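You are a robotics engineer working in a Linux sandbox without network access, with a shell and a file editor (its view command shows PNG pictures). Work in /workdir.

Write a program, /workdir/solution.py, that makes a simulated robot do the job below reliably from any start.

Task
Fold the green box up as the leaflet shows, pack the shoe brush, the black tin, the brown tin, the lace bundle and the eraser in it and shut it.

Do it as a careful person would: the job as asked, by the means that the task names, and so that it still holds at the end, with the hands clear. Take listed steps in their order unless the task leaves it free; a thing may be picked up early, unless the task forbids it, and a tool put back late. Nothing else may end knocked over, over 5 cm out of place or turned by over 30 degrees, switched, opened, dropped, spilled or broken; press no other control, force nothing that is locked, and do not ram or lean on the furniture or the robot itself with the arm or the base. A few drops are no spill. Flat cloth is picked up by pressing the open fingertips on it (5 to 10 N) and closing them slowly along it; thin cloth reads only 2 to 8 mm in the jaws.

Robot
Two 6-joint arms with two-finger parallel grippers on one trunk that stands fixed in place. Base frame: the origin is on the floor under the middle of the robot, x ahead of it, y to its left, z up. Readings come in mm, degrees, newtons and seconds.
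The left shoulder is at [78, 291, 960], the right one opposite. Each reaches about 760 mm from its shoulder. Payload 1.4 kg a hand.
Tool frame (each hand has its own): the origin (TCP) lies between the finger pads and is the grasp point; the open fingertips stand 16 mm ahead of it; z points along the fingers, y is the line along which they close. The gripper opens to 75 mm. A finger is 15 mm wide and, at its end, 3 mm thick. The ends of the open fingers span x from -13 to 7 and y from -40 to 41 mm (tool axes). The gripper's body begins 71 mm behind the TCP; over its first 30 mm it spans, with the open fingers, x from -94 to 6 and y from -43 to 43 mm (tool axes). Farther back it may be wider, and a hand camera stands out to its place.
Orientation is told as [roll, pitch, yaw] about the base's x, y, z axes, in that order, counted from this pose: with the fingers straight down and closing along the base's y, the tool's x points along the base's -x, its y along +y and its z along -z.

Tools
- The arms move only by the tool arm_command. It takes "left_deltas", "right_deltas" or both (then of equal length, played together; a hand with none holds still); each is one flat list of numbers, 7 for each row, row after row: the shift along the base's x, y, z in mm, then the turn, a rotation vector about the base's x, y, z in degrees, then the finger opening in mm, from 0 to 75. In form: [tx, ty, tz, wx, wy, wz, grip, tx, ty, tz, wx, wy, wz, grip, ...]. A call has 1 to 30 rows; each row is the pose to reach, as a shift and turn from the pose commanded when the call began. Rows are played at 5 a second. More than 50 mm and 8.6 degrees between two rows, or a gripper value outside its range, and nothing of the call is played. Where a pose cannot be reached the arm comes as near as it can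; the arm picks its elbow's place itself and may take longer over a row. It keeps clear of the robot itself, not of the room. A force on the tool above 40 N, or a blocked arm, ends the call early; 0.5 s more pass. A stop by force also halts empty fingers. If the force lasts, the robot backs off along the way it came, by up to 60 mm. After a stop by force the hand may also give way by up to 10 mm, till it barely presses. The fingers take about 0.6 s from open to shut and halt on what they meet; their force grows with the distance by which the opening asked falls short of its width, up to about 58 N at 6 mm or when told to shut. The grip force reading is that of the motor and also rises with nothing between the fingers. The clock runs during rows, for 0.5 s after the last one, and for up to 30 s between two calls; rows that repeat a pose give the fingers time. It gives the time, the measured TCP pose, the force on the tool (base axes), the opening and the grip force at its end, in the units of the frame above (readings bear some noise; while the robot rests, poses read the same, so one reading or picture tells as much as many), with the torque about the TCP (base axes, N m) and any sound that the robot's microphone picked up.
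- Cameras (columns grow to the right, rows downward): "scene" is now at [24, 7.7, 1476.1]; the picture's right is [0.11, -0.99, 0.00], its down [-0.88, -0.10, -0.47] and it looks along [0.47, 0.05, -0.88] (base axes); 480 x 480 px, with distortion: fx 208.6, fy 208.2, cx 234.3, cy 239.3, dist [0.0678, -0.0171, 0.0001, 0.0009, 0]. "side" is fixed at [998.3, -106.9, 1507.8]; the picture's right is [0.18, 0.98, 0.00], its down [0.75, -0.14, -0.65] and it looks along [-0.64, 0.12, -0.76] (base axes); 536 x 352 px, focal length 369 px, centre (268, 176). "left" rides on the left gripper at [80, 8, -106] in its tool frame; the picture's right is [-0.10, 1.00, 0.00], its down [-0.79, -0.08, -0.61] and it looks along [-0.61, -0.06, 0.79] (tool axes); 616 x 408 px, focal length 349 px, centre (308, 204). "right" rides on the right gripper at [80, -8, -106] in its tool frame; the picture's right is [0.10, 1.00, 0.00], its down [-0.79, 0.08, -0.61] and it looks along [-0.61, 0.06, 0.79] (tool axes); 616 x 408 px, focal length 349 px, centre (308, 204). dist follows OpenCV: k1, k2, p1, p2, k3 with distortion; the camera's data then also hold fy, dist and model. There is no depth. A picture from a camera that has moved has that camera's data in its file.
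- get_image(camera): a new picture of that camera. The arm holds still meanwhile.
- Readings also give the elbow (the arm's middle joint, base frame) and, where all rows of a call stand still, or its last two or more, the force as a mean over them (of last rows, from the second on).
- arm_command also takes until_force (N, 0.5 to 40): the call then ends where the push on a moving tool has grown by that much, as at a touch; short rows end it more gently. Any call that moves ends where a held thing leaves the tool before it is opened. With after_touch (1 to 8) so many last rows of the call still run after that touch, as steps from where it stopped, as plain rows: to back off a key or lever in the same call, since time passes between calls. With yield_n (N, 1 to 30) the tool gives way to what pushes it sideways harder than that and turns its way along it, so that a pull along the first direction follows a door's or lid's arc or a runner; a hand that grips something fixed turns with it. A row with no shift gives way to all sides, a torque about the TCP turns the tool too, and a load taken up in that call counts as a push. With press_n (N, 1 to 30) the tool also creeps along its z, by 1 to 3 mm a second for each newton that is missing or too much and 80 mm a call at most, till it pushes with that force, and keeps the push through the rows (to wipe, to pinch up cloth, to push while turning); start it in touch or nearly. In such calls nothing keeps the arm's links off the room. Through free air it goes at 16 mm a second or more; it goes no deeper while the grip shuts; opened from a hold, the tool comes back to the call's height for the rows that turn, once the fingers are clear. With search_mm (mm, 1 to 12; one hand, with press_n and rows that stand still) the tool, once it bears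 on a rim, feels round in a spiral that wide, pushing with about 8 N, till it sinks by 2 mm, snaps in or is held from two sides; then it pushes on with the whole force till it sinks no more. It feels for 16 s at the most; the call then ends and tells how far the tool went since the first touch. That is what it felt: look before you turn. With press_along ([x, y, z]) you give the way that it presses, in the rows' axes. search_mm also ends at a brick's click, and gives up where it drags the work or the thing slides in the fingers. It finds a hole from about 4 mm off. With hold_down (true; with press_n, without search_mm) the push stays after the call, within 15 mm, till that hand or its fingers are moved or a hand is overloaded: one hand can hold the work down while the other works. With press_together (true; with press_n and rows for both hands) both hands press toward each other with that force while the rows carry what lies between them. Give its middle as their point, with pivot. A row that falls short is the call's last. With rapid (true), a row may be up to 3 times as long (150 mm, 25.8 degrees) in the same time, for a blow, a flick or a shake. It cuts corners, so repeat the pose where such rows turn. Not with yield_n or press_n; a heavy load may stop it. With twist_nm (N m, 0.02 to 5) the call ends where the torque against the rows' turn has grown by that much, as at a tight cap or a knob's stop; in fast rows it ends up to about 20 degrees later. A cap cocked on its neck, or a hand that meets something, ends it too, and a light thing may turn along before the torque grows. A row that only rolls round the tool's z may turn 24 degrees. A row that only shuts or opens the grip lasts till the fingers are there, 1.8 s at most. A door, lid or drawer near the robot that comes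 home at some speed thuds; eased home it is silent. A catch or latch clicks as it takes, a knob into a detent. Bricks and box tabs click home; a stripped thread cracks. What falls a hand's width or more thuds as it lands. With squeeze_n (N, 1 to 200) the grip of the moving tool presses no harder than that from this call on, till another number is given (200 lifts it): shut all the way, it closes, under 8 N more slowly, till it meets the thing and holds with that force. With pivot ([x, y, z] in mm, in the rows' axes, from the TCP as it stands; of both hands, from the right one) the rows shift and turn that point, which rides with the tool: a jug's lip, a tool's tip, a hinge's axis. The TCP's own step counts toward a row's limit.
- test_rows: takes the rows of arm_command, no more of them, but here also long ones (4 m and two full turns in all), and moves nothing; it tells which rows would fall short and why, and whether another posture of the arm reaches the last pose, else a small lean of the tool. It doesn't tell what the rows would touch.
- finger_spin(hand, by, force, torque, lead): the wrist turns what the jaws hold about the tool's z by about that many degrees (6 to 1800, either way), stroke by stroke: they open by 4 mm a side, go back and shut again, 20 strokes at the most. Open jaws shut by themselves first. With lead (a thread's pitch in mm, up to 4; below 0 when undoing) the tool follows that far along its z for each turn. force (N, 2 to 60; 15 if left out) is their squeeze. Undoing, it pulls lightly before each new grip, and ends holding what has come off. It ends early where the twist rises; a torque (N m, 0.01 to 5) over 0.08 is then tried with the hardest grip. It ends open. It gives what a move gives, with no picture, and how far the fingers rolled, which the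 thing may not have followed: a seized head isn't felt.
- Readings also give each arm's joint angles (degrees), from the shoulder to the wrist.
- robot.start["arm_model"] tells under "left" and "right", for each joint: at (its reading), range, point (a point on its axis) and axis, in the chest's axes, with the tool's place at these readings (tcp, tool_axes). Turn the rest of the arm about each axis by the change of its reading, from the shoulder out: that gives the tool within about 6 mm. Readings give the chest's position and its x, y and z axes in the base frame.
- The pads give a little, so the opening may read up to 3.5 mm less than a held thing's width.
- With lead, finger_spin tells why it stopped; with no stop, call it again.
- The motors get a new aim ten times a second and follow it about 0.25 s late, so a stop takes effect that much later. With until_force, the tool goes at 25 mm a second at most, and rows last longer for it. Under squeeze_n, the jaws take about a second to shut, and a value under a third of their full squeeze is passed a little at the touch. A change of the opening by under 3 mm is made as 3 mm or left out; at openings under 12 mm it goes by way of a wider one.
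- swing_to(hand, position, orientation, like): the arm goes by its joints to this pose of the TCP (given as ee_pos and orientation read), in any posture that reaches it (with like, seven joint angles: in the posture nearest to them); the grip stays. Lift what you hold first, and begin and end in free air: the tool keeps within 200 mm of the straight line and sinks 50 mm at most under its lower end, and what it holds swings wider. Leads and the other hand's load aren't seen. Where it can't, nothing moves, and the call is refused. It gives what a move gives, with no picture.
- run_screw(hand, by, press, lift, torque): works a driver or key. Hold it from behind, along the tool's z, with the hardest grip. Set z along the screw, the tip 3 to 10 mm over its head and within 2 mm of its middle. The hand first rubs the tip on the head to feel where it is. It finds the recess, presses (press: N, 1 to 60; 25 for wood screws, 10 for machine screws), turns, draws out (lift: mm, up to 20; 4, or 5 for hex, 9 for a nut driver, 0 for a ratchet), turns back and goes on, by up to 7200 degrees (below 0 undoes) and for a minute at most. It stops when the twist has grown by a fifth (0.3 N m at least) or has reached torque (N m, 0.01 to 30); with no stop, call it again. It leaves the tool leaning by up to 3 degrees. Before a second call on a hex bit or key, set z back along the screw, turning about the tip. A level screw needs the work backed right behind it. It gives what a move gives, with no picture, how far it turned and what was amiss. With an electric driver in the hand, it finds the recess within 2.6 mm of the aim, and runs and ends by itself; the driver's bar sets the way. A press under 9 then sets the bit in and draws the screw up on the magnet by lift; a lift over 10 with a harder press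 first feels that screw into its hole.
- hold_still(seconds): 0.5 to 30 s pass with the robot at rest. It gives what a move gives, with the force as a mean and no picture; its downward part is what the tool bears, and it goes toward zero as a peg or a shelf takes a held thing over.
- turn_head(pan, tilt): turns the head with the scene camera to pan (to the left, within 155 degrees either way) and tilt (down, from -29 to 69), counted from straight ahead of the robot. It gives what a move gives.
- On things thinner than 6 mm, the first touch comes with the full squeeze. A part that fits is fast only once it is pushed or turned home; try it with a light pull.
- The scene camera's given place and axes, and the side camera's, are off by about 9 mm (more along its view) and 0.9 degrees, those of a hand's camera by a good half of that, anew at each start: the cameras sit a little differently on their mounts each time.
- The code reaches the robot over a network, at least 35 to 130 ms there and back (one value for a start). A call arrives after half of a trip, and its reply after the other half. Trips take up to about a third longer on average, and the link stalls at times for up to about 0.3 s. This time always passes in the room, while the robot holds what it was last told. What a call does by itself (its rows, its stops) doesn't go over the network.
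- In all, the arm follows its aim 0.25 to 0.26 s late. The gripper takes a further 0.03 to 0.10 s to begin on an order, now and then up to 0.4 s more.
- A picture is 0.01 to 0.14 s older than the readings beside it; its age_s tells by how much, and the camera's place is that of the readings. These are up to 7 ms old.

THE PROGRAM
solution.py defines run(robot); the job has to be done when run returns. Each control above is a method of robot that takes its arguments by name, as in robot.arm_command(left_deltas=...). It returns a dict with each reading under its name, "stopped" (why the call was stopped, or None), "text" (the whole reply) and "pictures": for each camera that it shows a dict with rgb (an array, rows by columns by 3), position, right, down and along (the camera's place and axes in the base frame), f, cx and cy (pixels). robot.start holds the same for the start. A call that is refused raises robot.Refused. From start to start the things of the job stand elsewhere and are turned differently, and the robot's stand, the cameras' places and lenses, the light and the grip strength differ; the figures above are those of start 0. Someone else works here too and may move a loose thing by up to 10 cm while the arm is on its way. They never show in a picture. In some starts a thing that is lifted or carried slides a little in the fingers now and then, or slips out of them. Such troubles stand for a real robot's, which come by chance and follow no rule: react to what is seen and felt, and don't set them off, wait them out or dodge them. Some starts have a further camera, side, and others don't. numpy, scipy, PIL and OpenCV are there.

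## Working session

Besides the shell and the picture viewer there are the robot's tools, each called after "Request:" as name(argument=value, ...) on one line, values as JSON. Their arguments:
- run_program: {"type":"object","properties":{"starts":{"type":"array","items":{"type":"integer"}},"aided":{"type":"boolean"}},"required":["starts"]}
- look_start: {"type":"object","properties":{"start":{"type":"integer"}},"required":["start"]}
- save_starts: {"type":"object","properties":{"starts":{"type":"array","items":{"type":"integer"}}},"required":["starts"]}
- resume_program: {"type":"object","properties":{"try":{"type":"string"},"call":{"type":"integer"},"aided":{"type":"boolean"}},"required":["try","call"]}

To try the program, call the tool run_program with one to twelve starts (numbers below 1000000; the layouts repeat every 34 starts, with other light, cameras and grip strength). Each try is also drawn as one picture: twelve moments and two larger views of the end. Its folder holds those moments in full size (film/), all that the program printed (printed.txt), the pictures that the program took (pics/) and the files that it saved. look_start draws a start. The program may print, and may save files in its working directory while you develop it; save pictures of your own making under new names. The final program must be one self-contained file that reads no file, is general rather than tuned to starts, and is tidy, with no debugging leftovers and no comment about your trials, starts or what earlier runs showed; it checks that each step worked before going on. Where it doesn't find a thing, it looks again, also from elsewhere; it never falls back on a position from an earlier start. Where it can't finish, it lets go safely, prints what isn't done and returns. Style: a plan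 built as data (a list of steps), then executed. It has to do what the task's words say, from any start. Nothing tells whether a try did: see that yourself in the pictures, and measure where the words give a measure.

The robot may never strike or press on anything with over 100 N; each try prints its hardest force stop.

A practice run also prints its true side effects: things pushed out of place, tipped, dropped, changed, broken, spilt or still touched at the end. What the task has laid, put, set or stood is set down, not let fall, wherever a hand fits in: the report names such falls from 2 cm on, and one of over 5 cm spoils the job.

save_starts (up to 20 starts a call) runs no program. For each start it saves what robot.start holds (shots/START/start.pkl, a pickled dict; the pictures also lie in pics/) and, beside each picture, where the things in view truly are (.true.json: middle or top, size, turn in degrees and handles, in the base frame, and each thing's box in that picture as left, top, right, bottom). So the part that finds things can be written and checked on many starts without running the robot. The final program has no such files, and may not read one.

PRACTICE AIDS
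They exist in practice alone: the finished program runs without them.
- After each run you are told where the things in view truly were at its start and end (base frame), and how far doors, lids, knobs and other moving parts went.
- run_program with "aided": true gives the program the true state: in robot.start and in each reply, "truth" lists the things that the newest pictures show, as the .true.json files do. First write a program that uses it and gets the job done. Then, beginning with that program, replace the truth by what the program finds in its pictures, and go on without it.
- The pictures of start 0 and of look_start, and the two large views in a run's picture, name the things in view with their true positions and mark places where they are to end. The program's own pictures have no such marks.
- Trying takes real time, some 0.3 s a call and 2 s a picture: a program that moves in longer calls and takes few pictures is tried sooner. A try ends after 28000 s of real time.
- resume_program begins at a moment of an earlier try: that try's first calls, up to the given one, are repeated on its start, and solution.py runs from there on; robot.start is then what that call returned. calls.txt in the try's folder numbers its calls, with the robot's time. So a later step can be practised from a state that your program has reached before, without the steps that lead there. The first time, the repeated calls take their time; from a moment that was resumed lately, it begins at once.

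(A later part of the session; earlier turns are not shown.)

```bash
cd /workdir; cat src/a_geometry.py src/b_arm.py src/c_box.py
```

```text
import contextlib
import copy
import functools
import itertools
import re

import cv2
import numpy as np
from scipy.interpolate import interp1d
from scipy.ndimage import map_coordinates
from scipy.optimize import least_squares
from scipy.spatial import ConvexHull
from scipy.spatial.distance import cdist
from scipy.spatial.transform import Rotation

# Lengths are in mm, angles in degrees, forces in N and moments in N m.
X, Y, Z = np.eye(3)
TABLE = 740.0


class Trouble(Exception):
    """A step cannot be done as things stand."""


def sin(a):
    return np.sin(np.radians(a))


def cos(a):
    return np.cos(np.radians(a))


def atan2(y, x):
    return np.degrees(np.arctan2(y, x))


def wrap(a):
    return (a + 180) % 360 - 180


def norm(v):
    return np.sqrt(np.square(v).sum(-1))


def unit(v):
    v = np.asarray(v, float)
    return v / np.maximum(norm(v), 1e-9)[..., None]


def dot(a, b):
    return (a * b).sum(-1)


def cross(a, b):
    return a[..., [1, 2, 0]] * b[..., [2, 0, 1]] - a[..., [2, 0, 1]] * b[..., [1, 2, 0]]


def rot(w):
    """Rotation matrices of rotation vectors."""
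    w = np.radians(w)
    return cv2.Rodrigues(w)[0] if w.ndim == 1 else Rotation.from_rotvec(w).as_matrix()


def yawed(a):
    """Rotation matrices about the vertical."""
    c, s, o = cos(a), sin(a), np.zeros_like(a)
    return np.stack([c, -s, o, s, c, o, o, o, o + 1], -1).reshape(*np.shape(a), 3, 3)


def rotvec(R):
    return Rotation.from_matrix(R).as_rotvec(degrees=True)


def apply(R, v):
    return (R @ np.asarray(v, float)[..., None])[..., 0]


def spread(a, b, step):
    """From a to b, both included, in steps of at most this size."""
    return np.linspace(a, b, int(np.ceil(abs(b - a) / step)) + 1)


def attitude(fingers, camera):
    """The tool's axes with the fingers pointing one way and the camera's side turned toward another."""
    z = unit(fingers)
    x = unit(camera - z * dot(z, np.asarray(camera, float))[..., None])
    return np.stack([x, cross(z, x), z], -1)


def leaning(lean, toward, roll):
    """Fingers down with the camera's side at azimuth roll, then tipped to point toward an azimuth."""
    return rot(lean * np.array([sin(toward), -cos(toward), 0])) @ attitude(-Z, np.array([cos(roll), sin(roll), 0]))
# ---------------------------------------------------------------- the arms

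SOFTNESS = np.array([.716, .716, .716, 5.2, 5.2, 5.2])   # a joint's give, degrees per N m
FLEX = np.array([.05, .05, .03, .3, .3, .1])             # give that the motors do not read
PLAY = np.array([0, 0, 0, .15, .15, .3])
TIP = np.array([0, 0, 16.])
# Balls that cover the hand (x, y, z, radius); a finger's y counts from its pad.
FINGER_BALLS = np.array([[0, 1, 11, 6], [-3, 2, 0, 9], [-4, 4, -15, 11], [-23, 3, -15, 10], [-3, 10, -35, 12],
                         [-48, 5, -35, 12], [-3, 17, -57, 12], [-45, 16, -57, 15], [-85, 17, -57, 13]], float)
BODY_BALLS = np.array([[-12, 24, -86, 16], [-12, -24, -86, 16], [-78, 20, -86, 18], [-78, -20, -86, 18],
                       [-44, 0, -120, 29], [-44, 0, -155, 31], [88, 0, -120, 17], [55, 0, -118, 9], [22, 0, -118, 9]], float)
RADII = np.r_[np.repeat(FINGER_BALLS[:, 3], 2), BODY_BALLS[:, 3], 29, 31, 31, 48, 41, 36, 36, 40, 55, 40, 40, 40]


def hand_balls(p, R, grip):
    grip = np.broadcast_to(grip, p.shape[:-1])[..., None, None]
    sides = np.tile([[1, 1, 1], [1, -1, 1]], (len(FINGER_BALLS), 1))
    fingers = (np.repeat(FINGER_BALLS[:, :3], 2, 0) + grip / 2 * Y) * sides
    return p[..., None, :] + np.concatenate([fingers, BODY_BALLS[:, :3] + 0 * grip], -2) @ np.swapaxes(R, -1, -2)


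def tool_pose(reply, name):
    turn = Rotation.from_euler("xyz", reply[name + "_orientation"], degrees=True)
    return np.array(reply[name + "_ee_pos"]), turn.as_matrix() * [-1, 1, -1]


def camera_pose(data):
    return np.array(data["position"], float), rot(rotvec(np.array([data["right"], data["down"], data["along"]]).T))


class Arm:
    """Kinematics of one arm in the angles azimuth, shoulder, elbow, wrist pitch, wrist swing and roll.

    The motors' readings differ from the true angles; `errors` holds the joints' offsets (0:6), the shift of
    the arm's foot (6:9), of its camera (9:12), the camera's turn (12:15), and extra flex and play (15:27).
    """

    def __init__(self, name, start):
        model, used = start["arm_model"][name], [0, 1, 3, 4, 5, 6]
        origin, axes = np.array(start["chest position"]), np.array(start["chest axes"])
        point, axis = np.array(model["point"])[used] @ axes + origin, np.array(model["axis"])[used] @ axes
        tcp, R = model["tcp"] @ axes + origin, rot(rotvec((model["tool_axes"] @ axes).T))
        wrist = point[5] + R[:, 2] * dot(point[4] - point[5], R[:, 2])
        self.name = name
        self.foot = np.r_[point[0, :2], point[1, 2]]
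        self.lengths = norm(np.diff([self.foot, *point[1:4], wrist], axis=0))
        self.wrist = (wrist - tcp) @ R
        now = self.angles(tcp, R)
        sign = np.sign(dot(self.chain(now)[3], axis))[:, None]
        spans = np.array(model["range"])[used] - np.array(model["at"])[used, None]
        self.low, self.high = np.sort(now[:, None] + sign * spans).T
        self.errors = np.zeros(27)
        (p, R), (eye, view) = tool_pose(start, name), camera_pose(start["pictures"][name])
        self.mount = (eye - p) @ R, R.T @ view

    def chain(self, a):
        """The tool's place and axes, and a point and the axis of each joint."""
        o = np.zeros_like(a[..., 0])
        out, across = np.stack([cos(a[..., 0]), sin(a[..., 0]), o], -1), np.stack([-sin(a[..., 0]), cos(a[..., 0]), o], -1)
        points, pitch = [self.foot + 0 * out, self.foot + self.lengths[0] * out], o
        for i in (1, 2, 3):
            pitch = pitch + a[..., i]
            link = cos(pitch)[..., None] * out - sin(pitch)[..., None] * Z
            points.append(points[-1] + self.lengths[i] * link)
        swing = sin(pitch)[..., None] * out + cos(pitch)[..., None] * Z
        z = cos(a[..., 4:5]) * link + sin(a[..., 4:5]) * across
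        side = cos(a[..., 4:5]) * across - sin(a[..., 4:5]) * link
        c, s = cos(a[..., 5:]), sin(a[..., 5:])
        R = np.stack([s * side - c * swing, c * side + s * swing, z], -1)
        return (points[4] - R @ self.wrist, R, np.stack(points + points[-1:], -2),
                np.stack([Z + 0 * out, across, across, across, swing, z], -2))

    def angles(self, p, R):
        """The angles for a pose of the tool, NaN where it is too far."""
        w, z = p + R @ self.wrist - self.foot, R[..., 2]
        azimuth = atan2(w[..., 1], w[..., 0])
        o = np.zeros_like(azimuth)
        out, across = np.stack([cos(azimuth), sin(azimuth), o], -1), np.stack([-sin(azimuth), cos(azimuth), o], -1)
        swing, pitch = np.degrees(np.arcsin(np.clip(dot(z, across), -1, 1))), atan2(-z[..., 2], dot(z, out))
        offset, upper, fore, link = self.lengths
        r, down = dot(w, out) - offset - link * cos(pitch), -w[..., 2] - link * sin(pitch)
        bend = (r * r + down * down - upper ** 2 - fore ** 2) / (2 * upper * fore)
        elbow = np.degrees(np.arccos(np.where(abs(bend) < 1, bend, np.nan)))
        shoulder = atan2(down, r) - atan2(fore * sin(elbow), upper + fore * cos(elbow))
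        along = cos(pitch)[..., None] * out - sin(pitch)[..., None] * Z
        side = cos(swing)[..., None] * across - sin(swing)[..., None] * along
        roll = atan2(dot(R[..., 1], cross(along, across)), dot(R[..., 1], side))
        return np.stack([azimuth, shoulder, elbow, wrap(pitch - shoulder - elbow), swing, roll], -1)

    def torques(self, a, wrench):
        """The joint torques with which the tool exerts a force and a moment about the TCP."""
        p, _, points, axes = self.chain(a)
        return dot(axes, cross((p[..., None, :] - points) / 1000, wrench[..., None, :3]) + wrench[..., None, 3:])

    def weight(self, a):
        """The torques of the arm's own weight."""
        p, R, points, axes = self.chain(a)
        masses = [(1.5, 1, points[..., 1:3, :].mean(-2)), (1., 2, points[..., 2:4, :].mean(-2)),
                  (.9, 3, points[..., 4, :]), (.7, 5, p + R @ np.array([-40, 0, -100.]))]
        return sum(dot(axes, cross(c[..., None, :] - points, -.0098 * m * Z)) * (np.arange(6) <= last)
                   for m, last, c in masses)

    def misreading(self, a, errors=None, weight=None):
        """The true angles less those that are read."""
        e, t = self.errors if errors is None else errors, self.weight(a) if weight is None else weight
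        return e[:6] + (FLEX + e[15:21]) * t + (PLAY + e[21:]) * np.tanh(10 * t)

    def solve(self, p, R):
        """The true angles that truly put the tool there."""
        return self.angles(p - self.errors[6:9], R)

    def pose(self, a):
        p, R = self.chain(a)[:2]
        return p + self.errors[6:9], R

    def camera(self, read, errors, weight=None):
        """The true place and axes of the hand's camera at these readings."""
        p, R = self.chain(read + self.misreading(read, errors, weight))[:2]
        return p + errors[6:9] + R @ (self.mount[0] + errors[9:12]), R @ rot(errors[12:15]) @ self.mount[1]

    def aim(self, a, torques=0):
        """The angles to command for true angles while the joints push with these torques."""
        return a - self.misreading(a) + (SOFTNESS + FLEX) * torques

    def room(self, a):
        """Degrees left to the nearest end of a joint, or to the stretched elbow."""
        left = np.minimum(np.minimum(a - self.low, self.high - a).min(-1), a[..., 2] - 15)
        return np.nan_to_num(left, nan=-99)

    def slack(self, a, aim):
        """How many mm farther the command could lie off the arm before the arm counts as blocked."""
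        return np.minimum(140 - norm(self.chain(aim)[0] - self.chain(a - self.misreading(a))[0]),
                          6 * (14.4 - abs(aim - a + self.misreading(a)).max(-1)))

    def balls(self, a, grip):
        """The middles of the balls that cover the hand and the arm; RADII go with them."""
        p, R, points, axes = self.chain(a)
        shoulder, elbow, fore, wrist = (points[..., i, :] for i in (1, 2, 3, 4))
        link, swing = unit(wrist - fore), axes[..., 4, :]
        bow = cross(axes[..., 3, :], unit(elbow - fore))
        links = [wrist + 38 * swing, wrist + 73 * swing + 3 * link, wrist + 70 * swing - 22 * link, fore + 8 * link,
                 *(fore + (elbow - fore) * t + bow * b for t, b in ((.1, 15), (.3, 25), (.5, 30), (.7, 32), (.95, 25))),
                 *(elbow + (shoulder - elbow) * t for t in (.25, .5, .75))]
        return np.concatenate([hand_balls(p, R, grip), np.stack(links, -2)], -2) + self.errors[6:9]
# ---------------------------------------------------------------- the box

CARD = 3.0


def rectangle(u, v0, v1):
    return [(-u, v0), (u, v0), (u, v1), (-u, v1)]


def blank():
    """Each panel of the flat blank: its parent, the way out from its crease, the crease's distance, its outline.

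    u runs from the base's middle to the right side, v to the lid. Folding the base tips the box onto its back.
    """
    tabs = [(-95.5, -203.3), (-73, -203.3), (-72, -206.3), (-41, -206.3), (-40, -203.3)]
    panels = {
        "base": (None, -Y, -91.5, rectangle(101.5, -91.5, 91.5)),
        "front": ("base", -Y, 91.5, rectangle(101.5, -144.5, -91.5)),
        "top": ("front", -Y, 144.5, [(-98.3, -151.5), (98.3, -151.5), (101.5, -144.5), (-101.5, -144.5)]),
        "inner": ("top", -Y, 151.5, tabs + [(-u, v) for u, v in tabs[::-1]] + [(98.3, -151.5), (-98.3, -151.5)]),
        "back": ("base", Y, 91.5, rectangle(101.5, 91.5, 144.5)),
        "lid": ("back", Y, 144.5, rectangle(97, 144.5, 317.5)),
        "tuck": ("lid", Y, 317.5, [(-92, 317.5), (92, 317.5), (80, 362), (-80, 362)]),
    }
    ear = np.array([(104.5, 88), (152.3, 88), (152.3, 129), (143, 148), (104.5, 148)])
    wing = np.array([(97, 150), (106, 152.5), (113, 157), (124, 169), (132, 181.5), (141.7, 200), (141.7, 293.5),
                     (97, 310.5)])
    for side, s in (("left", -1), ("right", 1)):
        panels[side] = ("base", s * X, 101.5, np.array([(101.5, -88), (154.4, -88), (154.4, 88), (101.5, 88)]) * [s, 1])
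        panels[side + " front ear"] = (side, -Y, 88, ear * [s, -1])
        panels[side + " back ear"] = (side, Y, 88, ear * [s, 1])
        panels[side + " wing"] = ("lid", s * X, 97, wing * [s, 1])
    return {name: (*p[:3], np.c_[p[3], np.zeros(len(p[3]))]) for name, p in panels.items()}


PANELS = blank()
AXES = {name: cross(panel[1], Z) for name, panel in PANELS.items()}
EDGES = {name: np.concatenate([np.linspace(a, b, int(norm(b - a) / 40) + 1, endpoint=False)
                               for a, b in zip(p[3], np.roll(p[3], -1, 0))]) for name, p in PANELS.items()}


def family(name):
    """A panel and all that hangs on it."""
    names = [name]
    for other, panel in PANELS.items():
        if panel[0] in names:
            names.append(other)
    return names


class Box:
    """Where the box stands and how far each crease is folded."""

    def __init__(self, x, y, yaw, folds=()):
        self.x, self.y, self.yaw = self.where = np.array([x, y, yaw], float)
        self.folds = {**dict.fromkeys(PANELS, 0.), **dict(folds)}
        self.R, self.origin = rot(yaw * Z), np.array([x, y, TABLE])
        self.frames = {None: (self.R, self.origin + CARD / 2 * Z)}
        for name, (parent, out, distance, _) in PANELS.items():
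            R, t = self.frames[parent]
            turned = R @ rot(AXES[name] * self.folds[name])
            self.frames[name] = turned, t + (R - turned) @ out * distance

    def folded(self, folds):
        return Box(self.x, self.y, self.yaw, {**self.folds, **folds})

    def place(self, point):
        """A point given in u, v and the height over the table."""
        return self.origin + apply(self.R, point)

    def on(self, name, point):
        """Where a point of the flat blank is now; its third value counts inward from the card's middle."""
        R, t = self.frames[name]
        return t + apply(R, point)

    def crease(self, name):
        """A point on a panel's crease and the axis about which it folds."""
        return self.on(name, PANELS[name][1] * PANELS[name][2]), self.frames[name][0] @ AXES[name]

    def changed(self, change):
        """The box with its x, y, yaw and then each of its folds changed by so much."""
        return Box(*(self.where + change[:3]), {name: self.folds[name] + c for name, c in zip(PANELS, change[3:])})

    def rim(self):
        """Points along the edges of all panels."""
        return np.concatenate([self.on(name, points) for name, points in EDGES.items()])

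    def carried(self, points, places):
        """Where these points would be if the box stood at each of the places (x, y, yaw)."""
        turn = yawed(places[:, 2] - self.yaw)
        return (points - self.origin) @ turn.swapaxes(1, 2) + (places * [1, 1, 0] + TABLE * Z)[:, None]

    def blocks(self, without=()):
        """The panels as obstacles."""
        spans = {name: (p[3].min(0), p[3].max(0)) for name, p in PANELS.items() if name not in without}
        return [(self.on(name, (a + b) / 2), self.frames[name][0], (b - a + CARD * Z) / 2) for name, (a, b) in spans.items()]
```

```bash
cd /workdir; cat src/d_motion.py
```

```text
# ---------------------------------------------------------------- moving

BEAM = (np.array([42, 0, 847.]), np.eye(3), np.array([122, 440, 48.]))   # the robot's own cross beam
COLUMN = (np.array([0, 0, 700.]), np.eye(3), np.array([85, 85, 100.]))
TABLETOP = (np.array([400, 0, TABLE - 500]), np.eye(3), np.array([900, 900, 500.]))
FINGERS = 2 * len(FINGER_BALLS)
HAND = FINGERS + len(BODY_BALLS)


def distances(points, blocks):
    """The distance from each point to the nearest block."""
    middles, axes, halves = (np.array(part) for part in zip(*blocks))
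    local = (points @ np.concatenate(axes, 1)).reshape(*points.shape[:-1], len(blocks), 3) - np.einsum("bi,bij->bj", middles, axes)
    return norm(np.maximum(abs(local) - halves, 0)).min(-1)


def gaps(balls, blocks):
    return distances(balls, blocks) - RADII[:balls.shape[-2]]


def tucked(balls):
    """How far the hand stays from its own upper arm."""
    apart = norm(balls[..., FINGERS:HAND, None, :] - balls[..., None, -3:, :]).min(-1)
    return (apart - RADII[FINGERS:HAND]).min(-1) - RADII[-1]


def between(balls, others):
    """The distance from each pose of one arm to the nearest of the other arm's poses."""
    b = others.reshape(-1, 3)
    nearest = [(cdist(part.reshape(-1, 3), b) - np.resize(RADII, len(b))).min(-1).reshape(len(part), len(RADII))
               for part in np.array_split(balls, len(balls) // 100 + 1)]
    return (np.concatenate(nearest) - RADII).min(-1)


def way(p, R, grip, force=(0, 0, 0), tip=TIP, moment=(0, 0, 0)):
    """A waypoint: the tool's point tip is at p and exerts a force and a moment there."""
    lever = R @ tip
    return p - lever, R, grip, np.r_[force, moment + cross(lever / 1000, np.asarray(force))]


class Hand(Arm):
    """An arm with what it was last told and what it last read."""

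    def __init__(self, name, start):
        super().__init__(name, start)
        self.friction = np.array([.2, .5, .5, .45, .35, .3])   # how far a joint stays behind its command
        self.grip, self.wrench, self.heading = start[name + "_grip_width"], np.zeros(6), np.zeros(6)
        self.note(start)
        self.let_be()

    def note(self, reply):
        self.read = self.angles(*tool_pose(reply, self.name))
        self.opening = reply[self.name + "_grip_width"]

    def let_be(self):
        """Take the pose that is read as the one commanded."""
        self.command, self.wrench, self.heading = self.read, np.zeros(6), np.zeros(6)
        self.target = self.actual()

    def actual(self):
        """The true angles now."""
        load = self.command - self.read
        load = (load - np.clip(load, -self.friction, self.friction)) / SOFTNESS
        return self.read + self.misreading(self.read) - FLEX * load

    def at(self, tip=TIP):
        p, R = self.pose(self.actual())
        return p + R @ tip

    def line(self, waypoints, step=30, turn=6.):
        """The rows (angles, opening, wrench) that lead straight through the waypoints."""
        rows, (p0, R0), grip0, wrench0 = [], self.pose(self.target), self.grip, self.wrench
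        for p, R, grip, wrench in waypoints:
            w = rotvec(R @ R0.T)
            n = int(max(norm(p - p0) / step, norm(w) / turn, norm((wrench - wrench0)[:3]) / 3.1) + 1)
            t = np.arange(1, n + 1)[:, None] / n
            rows += zip(self.solve(p0 + (p - p0) * t, rot(w * t) @ R0), grip0 + (grip - grip0) * t[:, 0],
                        wrench0 + (wrench - wrench0) * t)
            p0, R0, grip0, wrench0 = p, R, grip, wrench
        if min(self.room(row[0]) for row in rows) < -1:
            raise Trouble(f"the {self.name} hand cannot reach that")
        return rows

    def commands(self, rows):
        """The angles to command for these rows, with the joints' give and friction allowed for."""
        out = []
        for a, self.grip, self.wrench in rows:
            self.heading = np.clip(self.heading + (a - self.target) / .15, -1, 1)
            self.target = a
            aim = self.aim(a, self.torques(a, self.wrench)) + self.friction * self.heading
            out.append(np.r_[np.clip(aim, self.low + .3, self.high - .3), self.grip])
        return out


class Body:
    """Both arms, and the way to the robot."""

    def __init__(self, robot):
        self.robot, self.reply = robot, robot.start
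        self.hands = self.left, self.right = Hand("left", robot.start), Hand("right", robot.start)
        self.furniture, self.box = [BEAM], None

    def other(self, hand):
        return self.right if hand is self.left else self.left

    def play(self, tracks, carrying=False, **options):
        """Play rows for one hand or both. Card that comes and goes between open fingers is no reason to stop."""
        count = max(map(len, tracks.values()))
        commands = np.array([h.commands(tracks[h] + tracks[h][-1:] * (count - len(tracks[h]))) if h in tracks
                             else [np.r_[h.command, h.grip]] * count for h in self.hands])
        while commands.size:
            commands = np.concatenate([[[np.r_[h.command, c[0, 6]]] for h, c in zip(self.hands, commands)], commands], 1)
            poses = [h.chain(c[:, :6])[:2] for h, c in zip(self.hands, commands)]
            sizes = np.max([np.maximum(norm(np.diff(p, axis=0)) / 46, norm(rotvec(R[1:] @ R[:-1].swapaxes(1, 2))) / 8)
                            for p, R in poses], 0)
            times = np.concatenate([[0]] + [i + np.linspace(0, 1, int(size) + 2)[1:] for i, size in enumerate(sizes)])
            commands = interp1d(range(commands.shape[1]), commands, axis=1)(times)
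            deltas = {}
            for hand, c in zip(self.hands, commands[:, :31]):
                p, R = hand.chain(c[:, :6])[:2]
                deltas[hand.name + "_deltas"] = np.c_[p - p[0], rotvec(R @ R[0].T), np.clip(c[:, 6], 0, 75)][1:].ravel().tolist()
                hand.command = c[-1, :6]
            self.reply = self.robot.arm_command(**deltas, **options)
            stopped = self.reply["stopped"] or ""
            short = [line for line in self.reply["text"].split("\n") if "out of reach" in line]
            for hand in self.hands:
                hand.note(self.reply)
            if "left the tool" in stopped and not carrying and not short:
                for hand in self.hands:
                    hand.command = hand.read
                row = re.search(r"row (\d+)", stopped)
                commands = commands[:, min(int(row[1]) if row else 30, 30, len(times) - 1):]
            elif stopped or short:
                for hand in self.hands:
                    hand.let_be()
                raise Trouble(f"a move was cut short: {stopped or short[0]}")
            else:
                commands = commands[:, 31:]

    def move(self, ways, step=30, turn=6., rest=1, **options):
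        """Move one hand or both straight through their waypoints."""
        tracks = {hand: hand.line(waypoints, step, turn) for hand, waypoints in ways.items()}
        self.play({hand: rows + rows[-1:] * rest for hand, rows in tracks.items()}, **options)

    def clearance(self, hand, a, grip, blocks, others=None):
        """How far an arm in these postures stays from the furniture, the table, the blocks and the other arm."""
        balls = hand.balls(a, grip)
        free = np.minimum(gaps(balls, self.furniture + [TABLETOP] + blocks).min(-1), tucked(balls) - 10)
        return free if others is None else np.minimum(free, between(balls, others) - 10)

    def travel(self, hand, goal, grip, blocks):
        """Go through free air to a posture, by the shortest of many detours that keeps clear of everything."""
        other, start = self.other(hand), hand.target
        others, width = other.balls(other.actual(), other.opening), max(grip, hand.opening)
        weights = np.array([1, 1, 1, .8, .7, .6])

        def raised(a, height):
            p, R = hand.pose(a)
            return hand.solve(p + height * Z, R)

        def through(stops):
            legs = [np.linspace(a, b, int(abs((b - a) * weights).max() / 3) + 2)[1:] for a, b in zip(stops, stops[1:])]
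            return np.concatenate(legs)

        random = np.random.default_rng(0)
        ends = self.clearance(hand, np.array([start, goal]), width, blocks, others)
        routes = [[start, goal]] + [[start, raised(start, a), raised(goal, b), goal]
                                    for a, b in itertools.product((0, 40, 90, 160, 240), repeat=2)]
        detours = (start + goal) / 2 + random.normal(size=(120, 6)) * [35, 25, 25, 20, 20, 20] - [0, 15, 0, 0, 0, 0]
        routes += [[start, raised(start, random.uniform(0, 120)), a, raised(goal, random.uniform(0, 120)), goal] for a in detours]
        routes = [np.array(r) for r in routes if hand.room(np.array(r)[1:]).min() > 0]
        best, best_margin = None, -8
        for route in sorted(routes, key=lambda r: abs(np.diff(r, axis=0) * weights).max(1).sum()):
            path = through(route)
            gone = np.arange(1, len(path) + 1)
            wanted = np.minimum(np.minimum(ends[0] + 3 * gone - 4, ends[1] + 3 * gone[::-1] - 4), 30)
            margin = (self.clearance(hand, path, width, blocks, others) - wanted).min()
            if margin > best_margin:
                best, best_margin = path, margin
            if margin >= 0:
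                break
        if best is None:
            raise Trouble(f"no clear way for the {hand.name} hand")
        path = list(best[:-1][1::2]) + [goal, goal]
        if abs(goal - start).max() < .1 and grip == hand.grip:
            return
        self.play({hand: [(a, grip, np.zeros(6)) for a in path]})
        if (abs(hand.command - hand.read) > hand.friction + .4).any():
            hand.command = hand.read + .6 * hand.friction * hand.heading
            self.play({hand: [(goal, grip, np.zeros(6))] * 2})
```

```bash
cd /workdir; cat src/e_sight.py src/h_watching.py
```

```text
# ---------------------------------------------------------------- seeing

def marks():
    """Points along the outlines: their panel, place, way along the edge, way out of the panel, and if the edge is cut."""
    found = []
    for i, (name, (_, _, _, corners)) in enumerate(PANELS.items()):
        hinges = [p for other, p in PANELS.items() if name in (other, p[0])]
        for a, b in zip(corners, np.roll(corners, -1, 0)):
            along = unit(b - a)
            out = cross(along, Z) * np.sign(dot(cross(along, Z), a - corners.mean(0)))
            cut = all(abs(np.array([a, b]) @ p[1] - p[2]).max() > .1 for p in hinges)
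            found += [(i, a + t * along, along, out, cut) for t in spread(4, norm(b - a) - 4, 6) if norm(b - a) > 11]
    return [np.array(column) for column in zip(*found)]


MARK_PANELS, MARKS, MARK_ALONG, MARK_OUT, MARK_CUT = marks()
CARRIES = np.array([[other in family(name) for name in PANELS] for other in PANELS])
BORDERS = np.array([np.resize(ConvexHull(panel[3][:, :2]).equations, (8, 3)) for panel in PANELS.values()])
GRAIN = 4   # pixels to a cell of the coarse pictures


def ramp(value, low, high):
    return np.clip((value - low) / (high - low), 0, 1)


def logarithmic(rgb):
    return np.log(cv2.GaussianBlur(rgb.astype(np.float32), (0, 0), .7) + 5)


def wood_samples(rgb):
    """The colours of some pixels that show wood, less what they would be in white light."""
    colours = logarithmic(rgb)[::6, ::6].reshape(-1, 3)
    r, g, b = colours.T
    return colours[(abs(r - b - .5) < .25) & (abs(r - g - .17) < .15) & (g > 4.5)] - np.float32([.155, 0, -.28])


class Picture:
    """A picture with its camera's true place and axes, and with what the robot itself hides marked out."""

    def __init__(self, data, eye, axes, white, balls, fingers=()):
        self.eye, self.axes, self.rgb = eye, axes, data["rgb"]
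        self.f, self.centre = data["f"], np.array([data["cx"], data["cy"]]) - .5
        if "dist" in data:
            seen, plain = (np.c_[np.diag([self.f, fy, 0])[:, :2], [*self.centre, 1]] for fy in (data["fy"], self.f))
            self.rgb = cv2.undistort(self.rgb, seen, np.array(data["dist"], float), None, plain)
        self.colours = r, g, b = np.moveaxis(logarithmic(self.rgb) - white, 2, 0)
        self.green = ramp(np.minimum(g - r, g - b + .15), .04, .3)
        height, width = r.shape
        cells = np.stack(np.meshgrid(np.arange(width // GRAIN), np.arange(height // GRAIN)), -1)
        rays = self.rays((cells + .5) * GRAIN - .5)
        radii, far = np.resize(RADII, len(balls)) + 8, norm(balls - eye)
        hidden = (rays @ (balls - eye).T > np.sqrt(np.maximum(far ** 2 - radii ** 2, 0)) + 1e6 * (far < radii)).any(-1)
        sides = (BEAM[0] + np.array([[-1], [1]]) * (BEAM[2] + 10) - eye) / (rays[..., None, :] + 1e-9)
        hidden = np.uint8(hidden | (np.maximum(sides.min(-2).max(-1), 0) < sides.max(-2).min(-1)))
        for points in fingers:
            cv2.fillConvexPoly(hidden, cv2.convexHull(np.int32(self.pixels(points) / GRAIN)), 1)
        clear = np.float32(1 - cv2.dilate(hidden, np.ones((5, 5) if len(fingers) else (1, 1))))
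        self.clear = cv2.resize(clear, (width, height))
        self.votes = (2 * cv2.resize(self.green, clear.shape[::-1], interpolation=cv2.INTER_AREA) - 1) * clear
        self.doubt = np.repeat([1, .25], 3)   # how far the camera may be shifted and turned from where it is taken to be
        self.slip, self.certainty = np.zeros(6), np.zeros((6, 6))

    def pixels(self, points):
        local = (points - self.eye) @ self.axes
        return self.centre + self.f * local[..., :2] / np.maximum(local[..., 2:], 10)

    def rays(self, pixels):
        return unit(np.concatenate([(pixels - self.centre) / self.f, np.ones_like(pixels[..., :1])], -1)) @ self.axes.T

    def at(self, layer, pixels):
        return map_coordinates(layer, [pixels[..., 1], pixels[..., 0]], order=1)

    def focus(self):
        """A point ahead of the camera, about where a hand's fingers are."""
        return self.eye + 130 * self.axes[:, 2]

    def nudge(self, twist):
        turn, focus = rot(twist[3:]), self.focus()
        self.eye, self.axes, self.slip = focus + twist[:3] + turn @ (self.eye - focus), turn @ self.axes, self.slip + twist

    def agreement(self, box):
        """How many more cells are green than not where this box would be seen."""
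        shape = np.zeros_like(self.votes)
        for name, points in EDGES.items():
            cv2.fillPoly(shape, [np.int32(8 * ((self.pixels(box.on(name, points)) + .5) / GRAIN - .5))], 1, shift=3)
        return np.vdot(shape, self.votes)

    def visible(self, box):
        """The marks at which green should end: their panels, places, pixels and the way out of the green."""
        R, t = (np.array(part) for part in zip(*(box.frames[name] for name in PANELS)))
        eyes = apply(R.swapaxes(1, 2), self.eye - t)
        faces, axes = np.sign(eyes[:, 2]) * CARD / 2, R[MARK_PANELS]
        points, out = t[MARK_PANELS] + apply(axes, MARKS + faces[MARK_PANELS, None] * Z), apply(axes, MARK_OUT)
        pixels, far = self.pixels(points), norm(points - self.eye)
        normals = unit(self.pixels(points + apply(axes, MARK_ALONG)) - pixels)[:, ::-1] * [1, -1]
        widths = dot(self.pixels(points + out) - pixels, normals)
        normals *= np.sign(widths)[:, None]
        rays = self.rays(pixels + normals * np.array([-3, 2, 5])[:, None, None])[:, None] @ R
        depths = (faces - eyes[:, 2])[:, None] / (rays[..., 2] + 1e-9)
        hits = eyes[:, None, :2] + depths[..., None] * rays[..., :2]
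        met = (hits @ BORDERS[..., :2].swapaxes(1, 2) + BORDERS[:, None, :, 2]).max(-1) < 1.5
        depths = np.where(met & (depths > 0) & (np.arange(len(R))[:, None] != MARK_PANELS), depths, np.inf).min(1)
        cut = MARK_CUT & (dot(out, self.eye - points) * CARD * self.f / far ** 2 > 1.3)
        good = (depths[:2].min(0) > far + 1) & (cut | np.isinf(depths[1:].min(0))) & (abs(widths) > .2 * self.f / far)
        good &= (self.at(self.clear, pixels) > .9) & ((points - self.eye) @ self.axes[:, 2] > 40)
        return MARK_PANELS[good], points[good], pixels[good], normals[good]

    def edges(self, box, reach):
        """How far out from its marks the green really ends, and how a change of the box or the camera moves them."""
        panels, points, pixels, normals = self.visible(box)
        steps, rows = np.arange(-reach - 3, reach + 3.1, .5), np.arange(len(points))
        lines = pixels[:, None] + steps[:, None] * normals[:, None]
        green, clear = self.at(self.green, lines), self.at(self.clear, lines) > .5
        sums = np.cumsum(green, 1)
        inside, outside = (sums[:, 5:-7] - sums[:, :-12]) / 5, (sums[:, 11:-1] - sums[:, 6:-6]) / 5
        drops = (inside - outside) * clear[:, :-12] * clear[:, 12:] * (inside > .55)
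        best = (drops * np.exp(-.4 * (steps[6:-6] / reach) ** 2)).argmax(1)
        slopes = np.maximum(-np.diff(green, axis=1), 0)[rows[:, None], best[:, None] + np.arange(2, 10)]
        offsets = steps[best + 6] + slopes @ np.linspace(-1.75, 1.75, 8) / (slopes.sum(1) + 1e-6)
        depth = (points - self.eye) @ self.axes[:, 2]
        pull = np.c_[self.f * normals, -dot(normals, pixels - self.centre)] @ self.axes.T / depth[:, None]
        origins, axes = (np.array(part) for part in zip((box.origin, Z), *map(box.crease, PANELS)))
        turns = np.radians(dot(pull[:, None], cross(axes, points[:, None] - origins)))
        turns[:, 1:] *= CARRIES[panels]
        moves = np.c_[pull[:, :2], turns, -pull, -np.radians(cross(points - self.focus(), pull))]
        return np.where(drops[rows, best] > .25, offsets, np.inf), moves


def place_roughly(box, pictures, loose=(), step=32):
    """The box moved, and its loose folds turned, till it covers the green in the pictures best."""
    def rating(change):
        now = box.changed(change)
        return areas @ [picture.agreement(now) for picture in pictures] - 4 * abs(change[3:]).sum() - 4 * norm(change[:3])

    areas = np.array([(GRAIN * norm(box.origin - picture.eye) / picture.f) ** 2 for picture in pictures])
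    moves = np.eye(3 + len(PANELS))
    best = 0 * moves[0]
    slides = [np.r_[box.R[:2, :2] @ m[:2], m[2], best[3:]] for m in
              np.array([(1, 0, 0), (0, 1, 0), (0, 0, .4), (.7, 0, .3), (-.7, 0, .3)]) for m in (m, -m)]
    while step >= 2:
        if step in (32, 8):
            for i in (3 + list(PANELS).index(name) for name in loose):
                angles = np.r_[0, np.arange(0, 105, 6) - box.folds[list(PANELS)[i - 3]]]
                best = max((best + (a - best[i]) * moves[i] for a in angles), key=rating)
        for _ in range(8):
            better = max([best] + [best + step * slide for slide in slides], key=rating)
            if better is best:
                break
            best = better
        step //= 2
    return box.changed(best)


def fit(box, pictures, freedom, reaches=(12, 12, 8, 8, 5, 5, 3, 3)):
    """The box, and each camera, moved within their freedom onto the edges; also the share of marks that found one."""
    count = len(freedom)
    priors, change = np.concatenate([freedom] + [picture.doubt for picture in pictures]) ** -2., np.zeros(count)
    for reach in reaches:
        matrix = np.diag(priors)
        vector, found = -priors * np.concatenate([change] + [picture.slip for picture in pictures]), []
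        for i, picture in enumerate(pictures):
            offsets, moves = picture.edges(box.changed(change), reach)
            weighted = moves.T * .4 / (1 + (offsets / max(reach / 3, 1)) ** 2) / max(reach / 4, 1) ** 2
            columns = np.r_[:count, count + 6 * i:count + 6 * i + 6]
            matrix[np.ix_(columns, columns)] += weighted @ moves
            vector[columns] += weighted @ np.nan_to_num(offsets, posinf=0)
            picture.certainty = (weighted @ moves)[count:, count:]
            found.append(abs(offsets) < 2)
        step = np.linalg.solve(matrix, vector)
        change += step[:count]
        for picture, twist in zip(pictures, step[count:].reshape(-1, 6)):
            picture.nudge(twist)
    found = np.concatenate(found)
    return box.changed(change), found.sum() / (len(found) + 10)


def freedom(shift, turn, fold=.01, loose=()):
    return np.array([shift, shift, turn, .01] + [15 if name in loose else fold for name in list(PANELS)[1:]])


def locate(picture, box):
    """Move a camera whose place is only roughly known till the box's edges fit; gives the share of them that do."""
    seen = place_roughly(box, [picture], step=16)
    turn = box.R @ seen.R.T
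    picture.eye, picture.axes = box.origin + turn @ (picture.eye - seen.origin), turn @ picture.axes
    picture.doubt, doubt = np.repeat([20, 4], 3), picture.doubt
    share = fit(box, [picture], freedom(.01, .01), np.ceil(np.geomspace(picture.f / 14, 3, 14)))[1]
    picture.doubt, picture.slip = doubt, np.zeros(6)
    return share


FINGER_EDGE = np.array([(6.5, 43.5, -2), (6.5, 40.1, 14.8), (6.5, 39.3, 16), (6.5, 37.7, 16), (-5.5, 37.5, 16), (-24, 37.5, -2.5)])
FINGER_ENDS = np.array([(6.5, -38.5, 16), (6.5, 38.5, 16)])


def fingertips(hand, pictures):
    """The pixels at which a hand's camera shows the ends of the open fingers."""
    camera, ends = copy.copy(pictures[0]), []
    camera.eye, camera.axes = hand.mount
    roots = [cv2.GaussianBlur(np.sqrt(picture.rgb.astype(np.float32)).sum(2), (0, 0), .8) for picture in pictures]
    slopes = [(cv2.Sobel(root, -1, 1, 0), cv2.Sobel(root, -1, 0, 1)) for root in roots]
    for side, end in zip((-1, 1), FINGER_ENDS):
        corners = camera.pixels(FINGER_EDGE * [1, side, 1])
        points, normals = (np.array(part) for part in zip(*(
            (a + (b - a) * t, side * unit(b - a)[::-1] * [-1, 1]) for a, b in zip(corners, corners[1:])
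            for count in [int(min(norm(b - a), 14))] for t in (np.arange(count) + .5) / count)))
        best = np.zeros(2)
        for span in (np.arange(-32, 33), np.linspace(-1.2, 1.2, 17)):
            shifts = best + np.array(list(itertools.product(span, span)))
            pixels = shifts[:, None] + points
            contrast = sum(np.clip(camera.at(across, pixels) * normals[:, 0] + camera.at(down, pixels) * normals[:, 1], -30, 45)
                           for across, down in slopes)
            best = shifts[contrast.sum(1).argmax()]
        ends.append(camera.pixels(end) + best)
    return np.array(ends)


def calibrate(views, box):
    """Fit the arms' errors to pictures located on the blank; gives the turn and shift that put the blank where it is."""
    sigmas = np.r_[1.2, [2.5] * 5, 10, 10, 3, [4] * 3, [.5] * 3, .01, .04, .04, .2, .2, .01, [.15] * 6]
    known = []
    for hand, pictures in views.items():
        reads, focus, axes = (np.array(part) for part in zip(*((p.read, p.focus(), p.axes) for p in pictures)))
        spreads = [np.linalg.inv(p.certainty + 1e-4 * np.eye(6)) + np.diag(np.repeat([.7, .22], 3) ** 2) for p in pictures]
        known.append((hand, copy.copy(pictures[0]), reads, hand.weight(reads), focus, axes,
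                      np.linalg.inv(np.linalg.cholesky(spreads)), fingertips(hand, pictures)))

    def residuals(x):
        out, turn = [x[:3] / [9, 9, 1]], rot(x[2] * Z)
        for errors, (hand, camera, reads, weight, focus, axes, scales, ends) in zip(x[3:].reshape(2, 27), known):
            eyes, views = hand.camera(reads, errors, weight)
            misses = np.c_[eyes + 130 * views[..., 2] - (focus - box.origin) @ turn.T - box.origin - x[:3] * [1, 1, 0],
                           rotvec(views @ (turn @ axes).swapaxes(1, 2))]
            camera.eye, camera.axes = hand.mount[0] + errors[9:12], rot(errors[12:15]) @ hand.mount[1]
            out += [apply(scales, misses).ravel(), 2 * (camera.pixels(FINGER_ENDS) - ends).ravel(), errors / sigmas]
        return np.concatenate(out)

    result = least_squares(residuals, np.zeros(57), loss="soft_l1", f_scale=2)
    for hand, errors in zip(views, result.x[3:].reshape(2, 27)):
        hand.errors, hand.target = errors, hand.target - hand.misreading(hand.read) + hand.misreading(hand.read, errors)
    return Box(*(box.where + result.x[:3])), np.sqrt(np.mean(result.fun ** 2))


def from_above(picture, layer, middle, size, scale, height=TABLE):
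    """A layer of a picture as it lies on a level plane around a point: rows run along x, columns along y."""
    span = np.arange(-size, size + 1, scale)
    pixels = picture.pixels(np.stack(np.meshgrid(middle[0] + span, middle[1] + span, height, indexing="ij"), -1)[:, :, 0])
    return np.float32(picture.at(layer * picture.clear, pixels))


def match(shapes, middle, scale, yaws):
    """Where weighted outlines (map, corners, weight) fit their maps best: the mean rating, and x, y and yaw."""
    half = int(max(norm(corners[:, :2]).max() for _, corners, _ in shapes) / scale) + 2
    maps = {id(plane): plane for plane, _, _ in shapes}

    def rate(yaw):
        stamps = {key: np.zeros((2 * half + 1,) * 2, np.float32) for key in maps}
        for plane, corners, weight in shapes:
            cells = corners[:, :2] @ yawed(yaw)[:2, :2].T / scale + half
            cv2.fillPoly(stamps[id(plane)], [np.int32(8 * cells[:, ::-1])], weight, shift=3)
        rating = sum(cv2.filter2D(maps[key], -1, stamp, borderType=cv2.BORDER_CONSTANT) for key, stamp in stamps.items())
        cell = np.array(np.unravel_index(rating.argmax(), rating.shape))
        return rating.max() / sum(abs(stamp).sum() for stamp in stamps.values()), *(middle[:2] + scale * (cell - len(rating) // 2)), yaw

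    best = max(map(rate, yaws))
    if len(yaws) > 1:
        best = max(map(rate, best[3] + (yaws[1] - yaws[0]) * np.linspace(-.6, .6, 7)))
    return best[0], np.array(best[1:])


def band(half, near, far):
    return np.array(rectangle(half, near, far), float)


def find_blank(picture):
    middle = np.array([400, 100.])
    green = from_above(picture, 2 * picture.green - 1, middle, 600, 6)
    rating, where = match([(green, panel[3], 1) for panel in PANELS.values()], middle, 6, np.arange(0, 360, 6.))
    return Box(*where) if rating > .25 else None


def find_leaflet(picture, box):
    """The middle and yaw of the leaflet's foot, and how far ahead of it the table ends."""
    r, g, b = picture.colours
    white, wood = ramp(r - b, .25, .12) * ramp(g, -.1, .1), ramp(r - b, .16, .32) * ramp(g, -.6, -.3)
    white, wood, top = (from_above(picture, 2 * layer - 1, box.origin, 600, 4) for layer in
                        (white, wood, np.maximum(wood, picture.green)))
    rating, foot = match([(wood, band(240, -22, 8), 1), (white, band(210, 0, 30), 1), (wood, band(210, 0, 30), -1)],
                         box.origin, 4, np.arange(-180, 1, 4.))
    ahead = np.arange(300, 540, 2.)
    points = np.r_[foot[:2], TABLE] + np.stack(np.meshgrid(np.arange(-200, 500, 4), -ahead, 0), -1)[:, :, 0] @ yawed(foot[2]).T
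    pixels = picture.pixels(points)
    level, seen = picture.at(r + 2 * (r - b), pixels), picture.at(picture.clear * (picture.green < .1), pixels) > .99
    drops = (np.clip(level[:-6] - level[6:], -.5, .5) * seen[:-6] * seen[6:]).sum(1)
    return rating, foot, ahead[drops.argmax() + 3]
# ---------------------------------------------------------------- looking

PALM = np.array(list(itertools.product((-94, 6), (-45, 45), (-69, -100))), float)


class Watcher(Folder):
    """Finds out where things are, and how the arms and cameras are off."""

    def __init__(self, robot):
        super().__init__(robot)
        self.head = np.zeros(3), np.eye(3)   # how the scene camera truly sits on its mount
        self.woods = {name: [wood_samples(data["rgb"])] for name, data in robot.start["pictures"].items()}

    def picture(self, name):
        data = self.robot.get_image(camera=name)["pictures"][name]
        (eye, axes), balls = camera_pose(data), {hand.name: hand.balls(hand.actual(), hand.opening) for hand in self.hands}
        self.woods[name] = (self.woods[name] + [wood_samples(data["rgb"])])[:8]
        white = np.median(np.concatenate(self.woods[name] + [np.full((1, 3), 4.9, np.float32)]), 0)
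        if name == "scene":
            picture = Picture(data, eye + axes @ self.head[0], axes @ self.head[1], white, np.concatenate(list(balls.values())))
            picture.given, picture.doubt = (eye, axes), np.repeat([1.5, .1], 3)
            return picture
        hand = getattr(self, name)
        R = axes @ hand.mount[1].T
        hand.read = hand.angles(eye - R @ hand.mount[0], R)
        (eye, axes), (p, R) = hand.camera(hand.read, hand.errors), hand.pose(hand.read + hand.misreading(hand.read))
        balls[name][:HAND] = eye - 999 * axes[:, 2]
        parts = [p + points @ R.T for points in (*np.split(fingers(hand.opening), 2), PALM)]
        picture = Picture(data, eye, axes, white, np.concatenate(list(balls.values())), parts)
        picture.read = hand.read
        return picture

    def views(self, hand, targets, distances, margin):
        """The postures, clear of everything, in which a hand's camera looks at one of these points."""
        sight = PRESSES @ hand.mount[1] @ unit([0, -.15, 1])
        offsets = -apply(PRESSES, hand.mount[0]) - np.array(distances)[:, None, None] * sight
        p = (np.array(targets)[:, None, None] + offsets).reshape(-1, 3)
        turn = np.arange(len(p)) % len(PRESSES)
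        a, other = hand.solve(p, PRESSES[turn]), self.other(hand)
        a = a[(hand.room(a) > 10) & (sight[turn, 2] < -.55)]
        return a[self.clearance(hand, a, 75., self.box.blocks(), other.balls(other.actual(), other.opening)[None]) > margin]

    def stand_back(self):
        for hand, azimuth in zip(self.hands, (45, -15)):
            self.travel(hand, np.array([azimuth, -100, 95, 85, 0, 0.]), 75, self.box.blocks() if self.box else [])

    def find_box(self):
        """Find the flat blank and what stands around it, with the head turned if need be."""
        self.stand_back()
        pan, tilt = self.robot.start["head pan, tilt"]
        for turn in (0, 20, -20, 45):
            if turn:
                self.robot.turn_head(pan=pan + turn, tilt=tilt)
            picture = self.picture("scene")
            if box := find_blank(picture):
                self.box = fit(place_roughly(box, [picture], step=4), [picture], freedom(20, 5), (4, 4, 3, 3, 2, 2))[0]
                return picture
        raise Trouble("the blank is nowhere to be seen")

    def note_furniture(self, picture):
        _, foot, depth = find_leaflet(picture, self.box)
        R, middle = rot(foot[2] * Z), np.r_[foot[:2], TABLE]
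        leaning_back = R @ rot(-27 * X)
        self.furniture = [BEAM, (middle + leaning_back @ [0, 58, 148], leaning_back, np.array([212, 60, 150.]))]
        self.table_edge = R[:2, 1], middle @ R[:, 1] - depth

    def study(self, hand, count=9):
        """Pictures of the blank from postures that differ as much as possible, each located on the blank."""
        box = self.box
        a = self.views(hand, box.place([(u, v, 0) for u in (-90, 0, 90) for v in (-130, 0, 130)]), (280, 340, 400), 55)
        eyes, axes = hand.camera(a, hand.errors)
        outline = box.place(MARKS[MARK_CUT][::3])
        local = (outline[outline[:, 0] > 190] - eyes[:, None]) @ axes
        shown = (abs(local[..., :2] + local[..., 2:] * [0, .25]) < local[..., 2:] * [.8, .3]).all(-1).sum(1)
        a = a[shown >= np.quantile(shown, .5)]
        chosen = [hand.target]
        while len(chosen) <= count:
            chosen.append(a[cdist(a * [1, 1, 1, .8, .8, .6], np.array(chosen) * [1, 1, 1, .8, .8, .6]).min(1).argmax()])
        pictures, chosen = [], chosen[1:]
        while chosen:
            goal = chosen.pop(cdist(chosen, [hand.target]).argmin())
            with contextlib.suppress(Trouble):
                self.travel(hand, goal, 75, box.blocks())
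                picture = self.picture(hand.name)
                if locate(picture, box) > .6:
                    pictures.append(picture)
        self.stand_back()
        return pictures

    def get_ready(self):
        """Find the blank and the furniture, and measure the arms and the cameras on the blank."""
        for _ in range(3):
            scene = self.find_box()
            self.note_furniture(scene)
            views = {hand: self.study(hand) for hand in self.hands}
            before, scene = self.box, self.find_box()
            if norm(self.box.where - before.where) < 5 and min(map(len, views.values())) > 4:
                self.box, misfit = calibrate(views, before)
                locate(scene, self.box)
                eye, axes = scene.given
                self.head = (scene.eye - eye) @ axes, axes.T @ scene.axes
                return self.note_furniture(scene)
        raise Trouble("the arms could not be measured on the blank")
```

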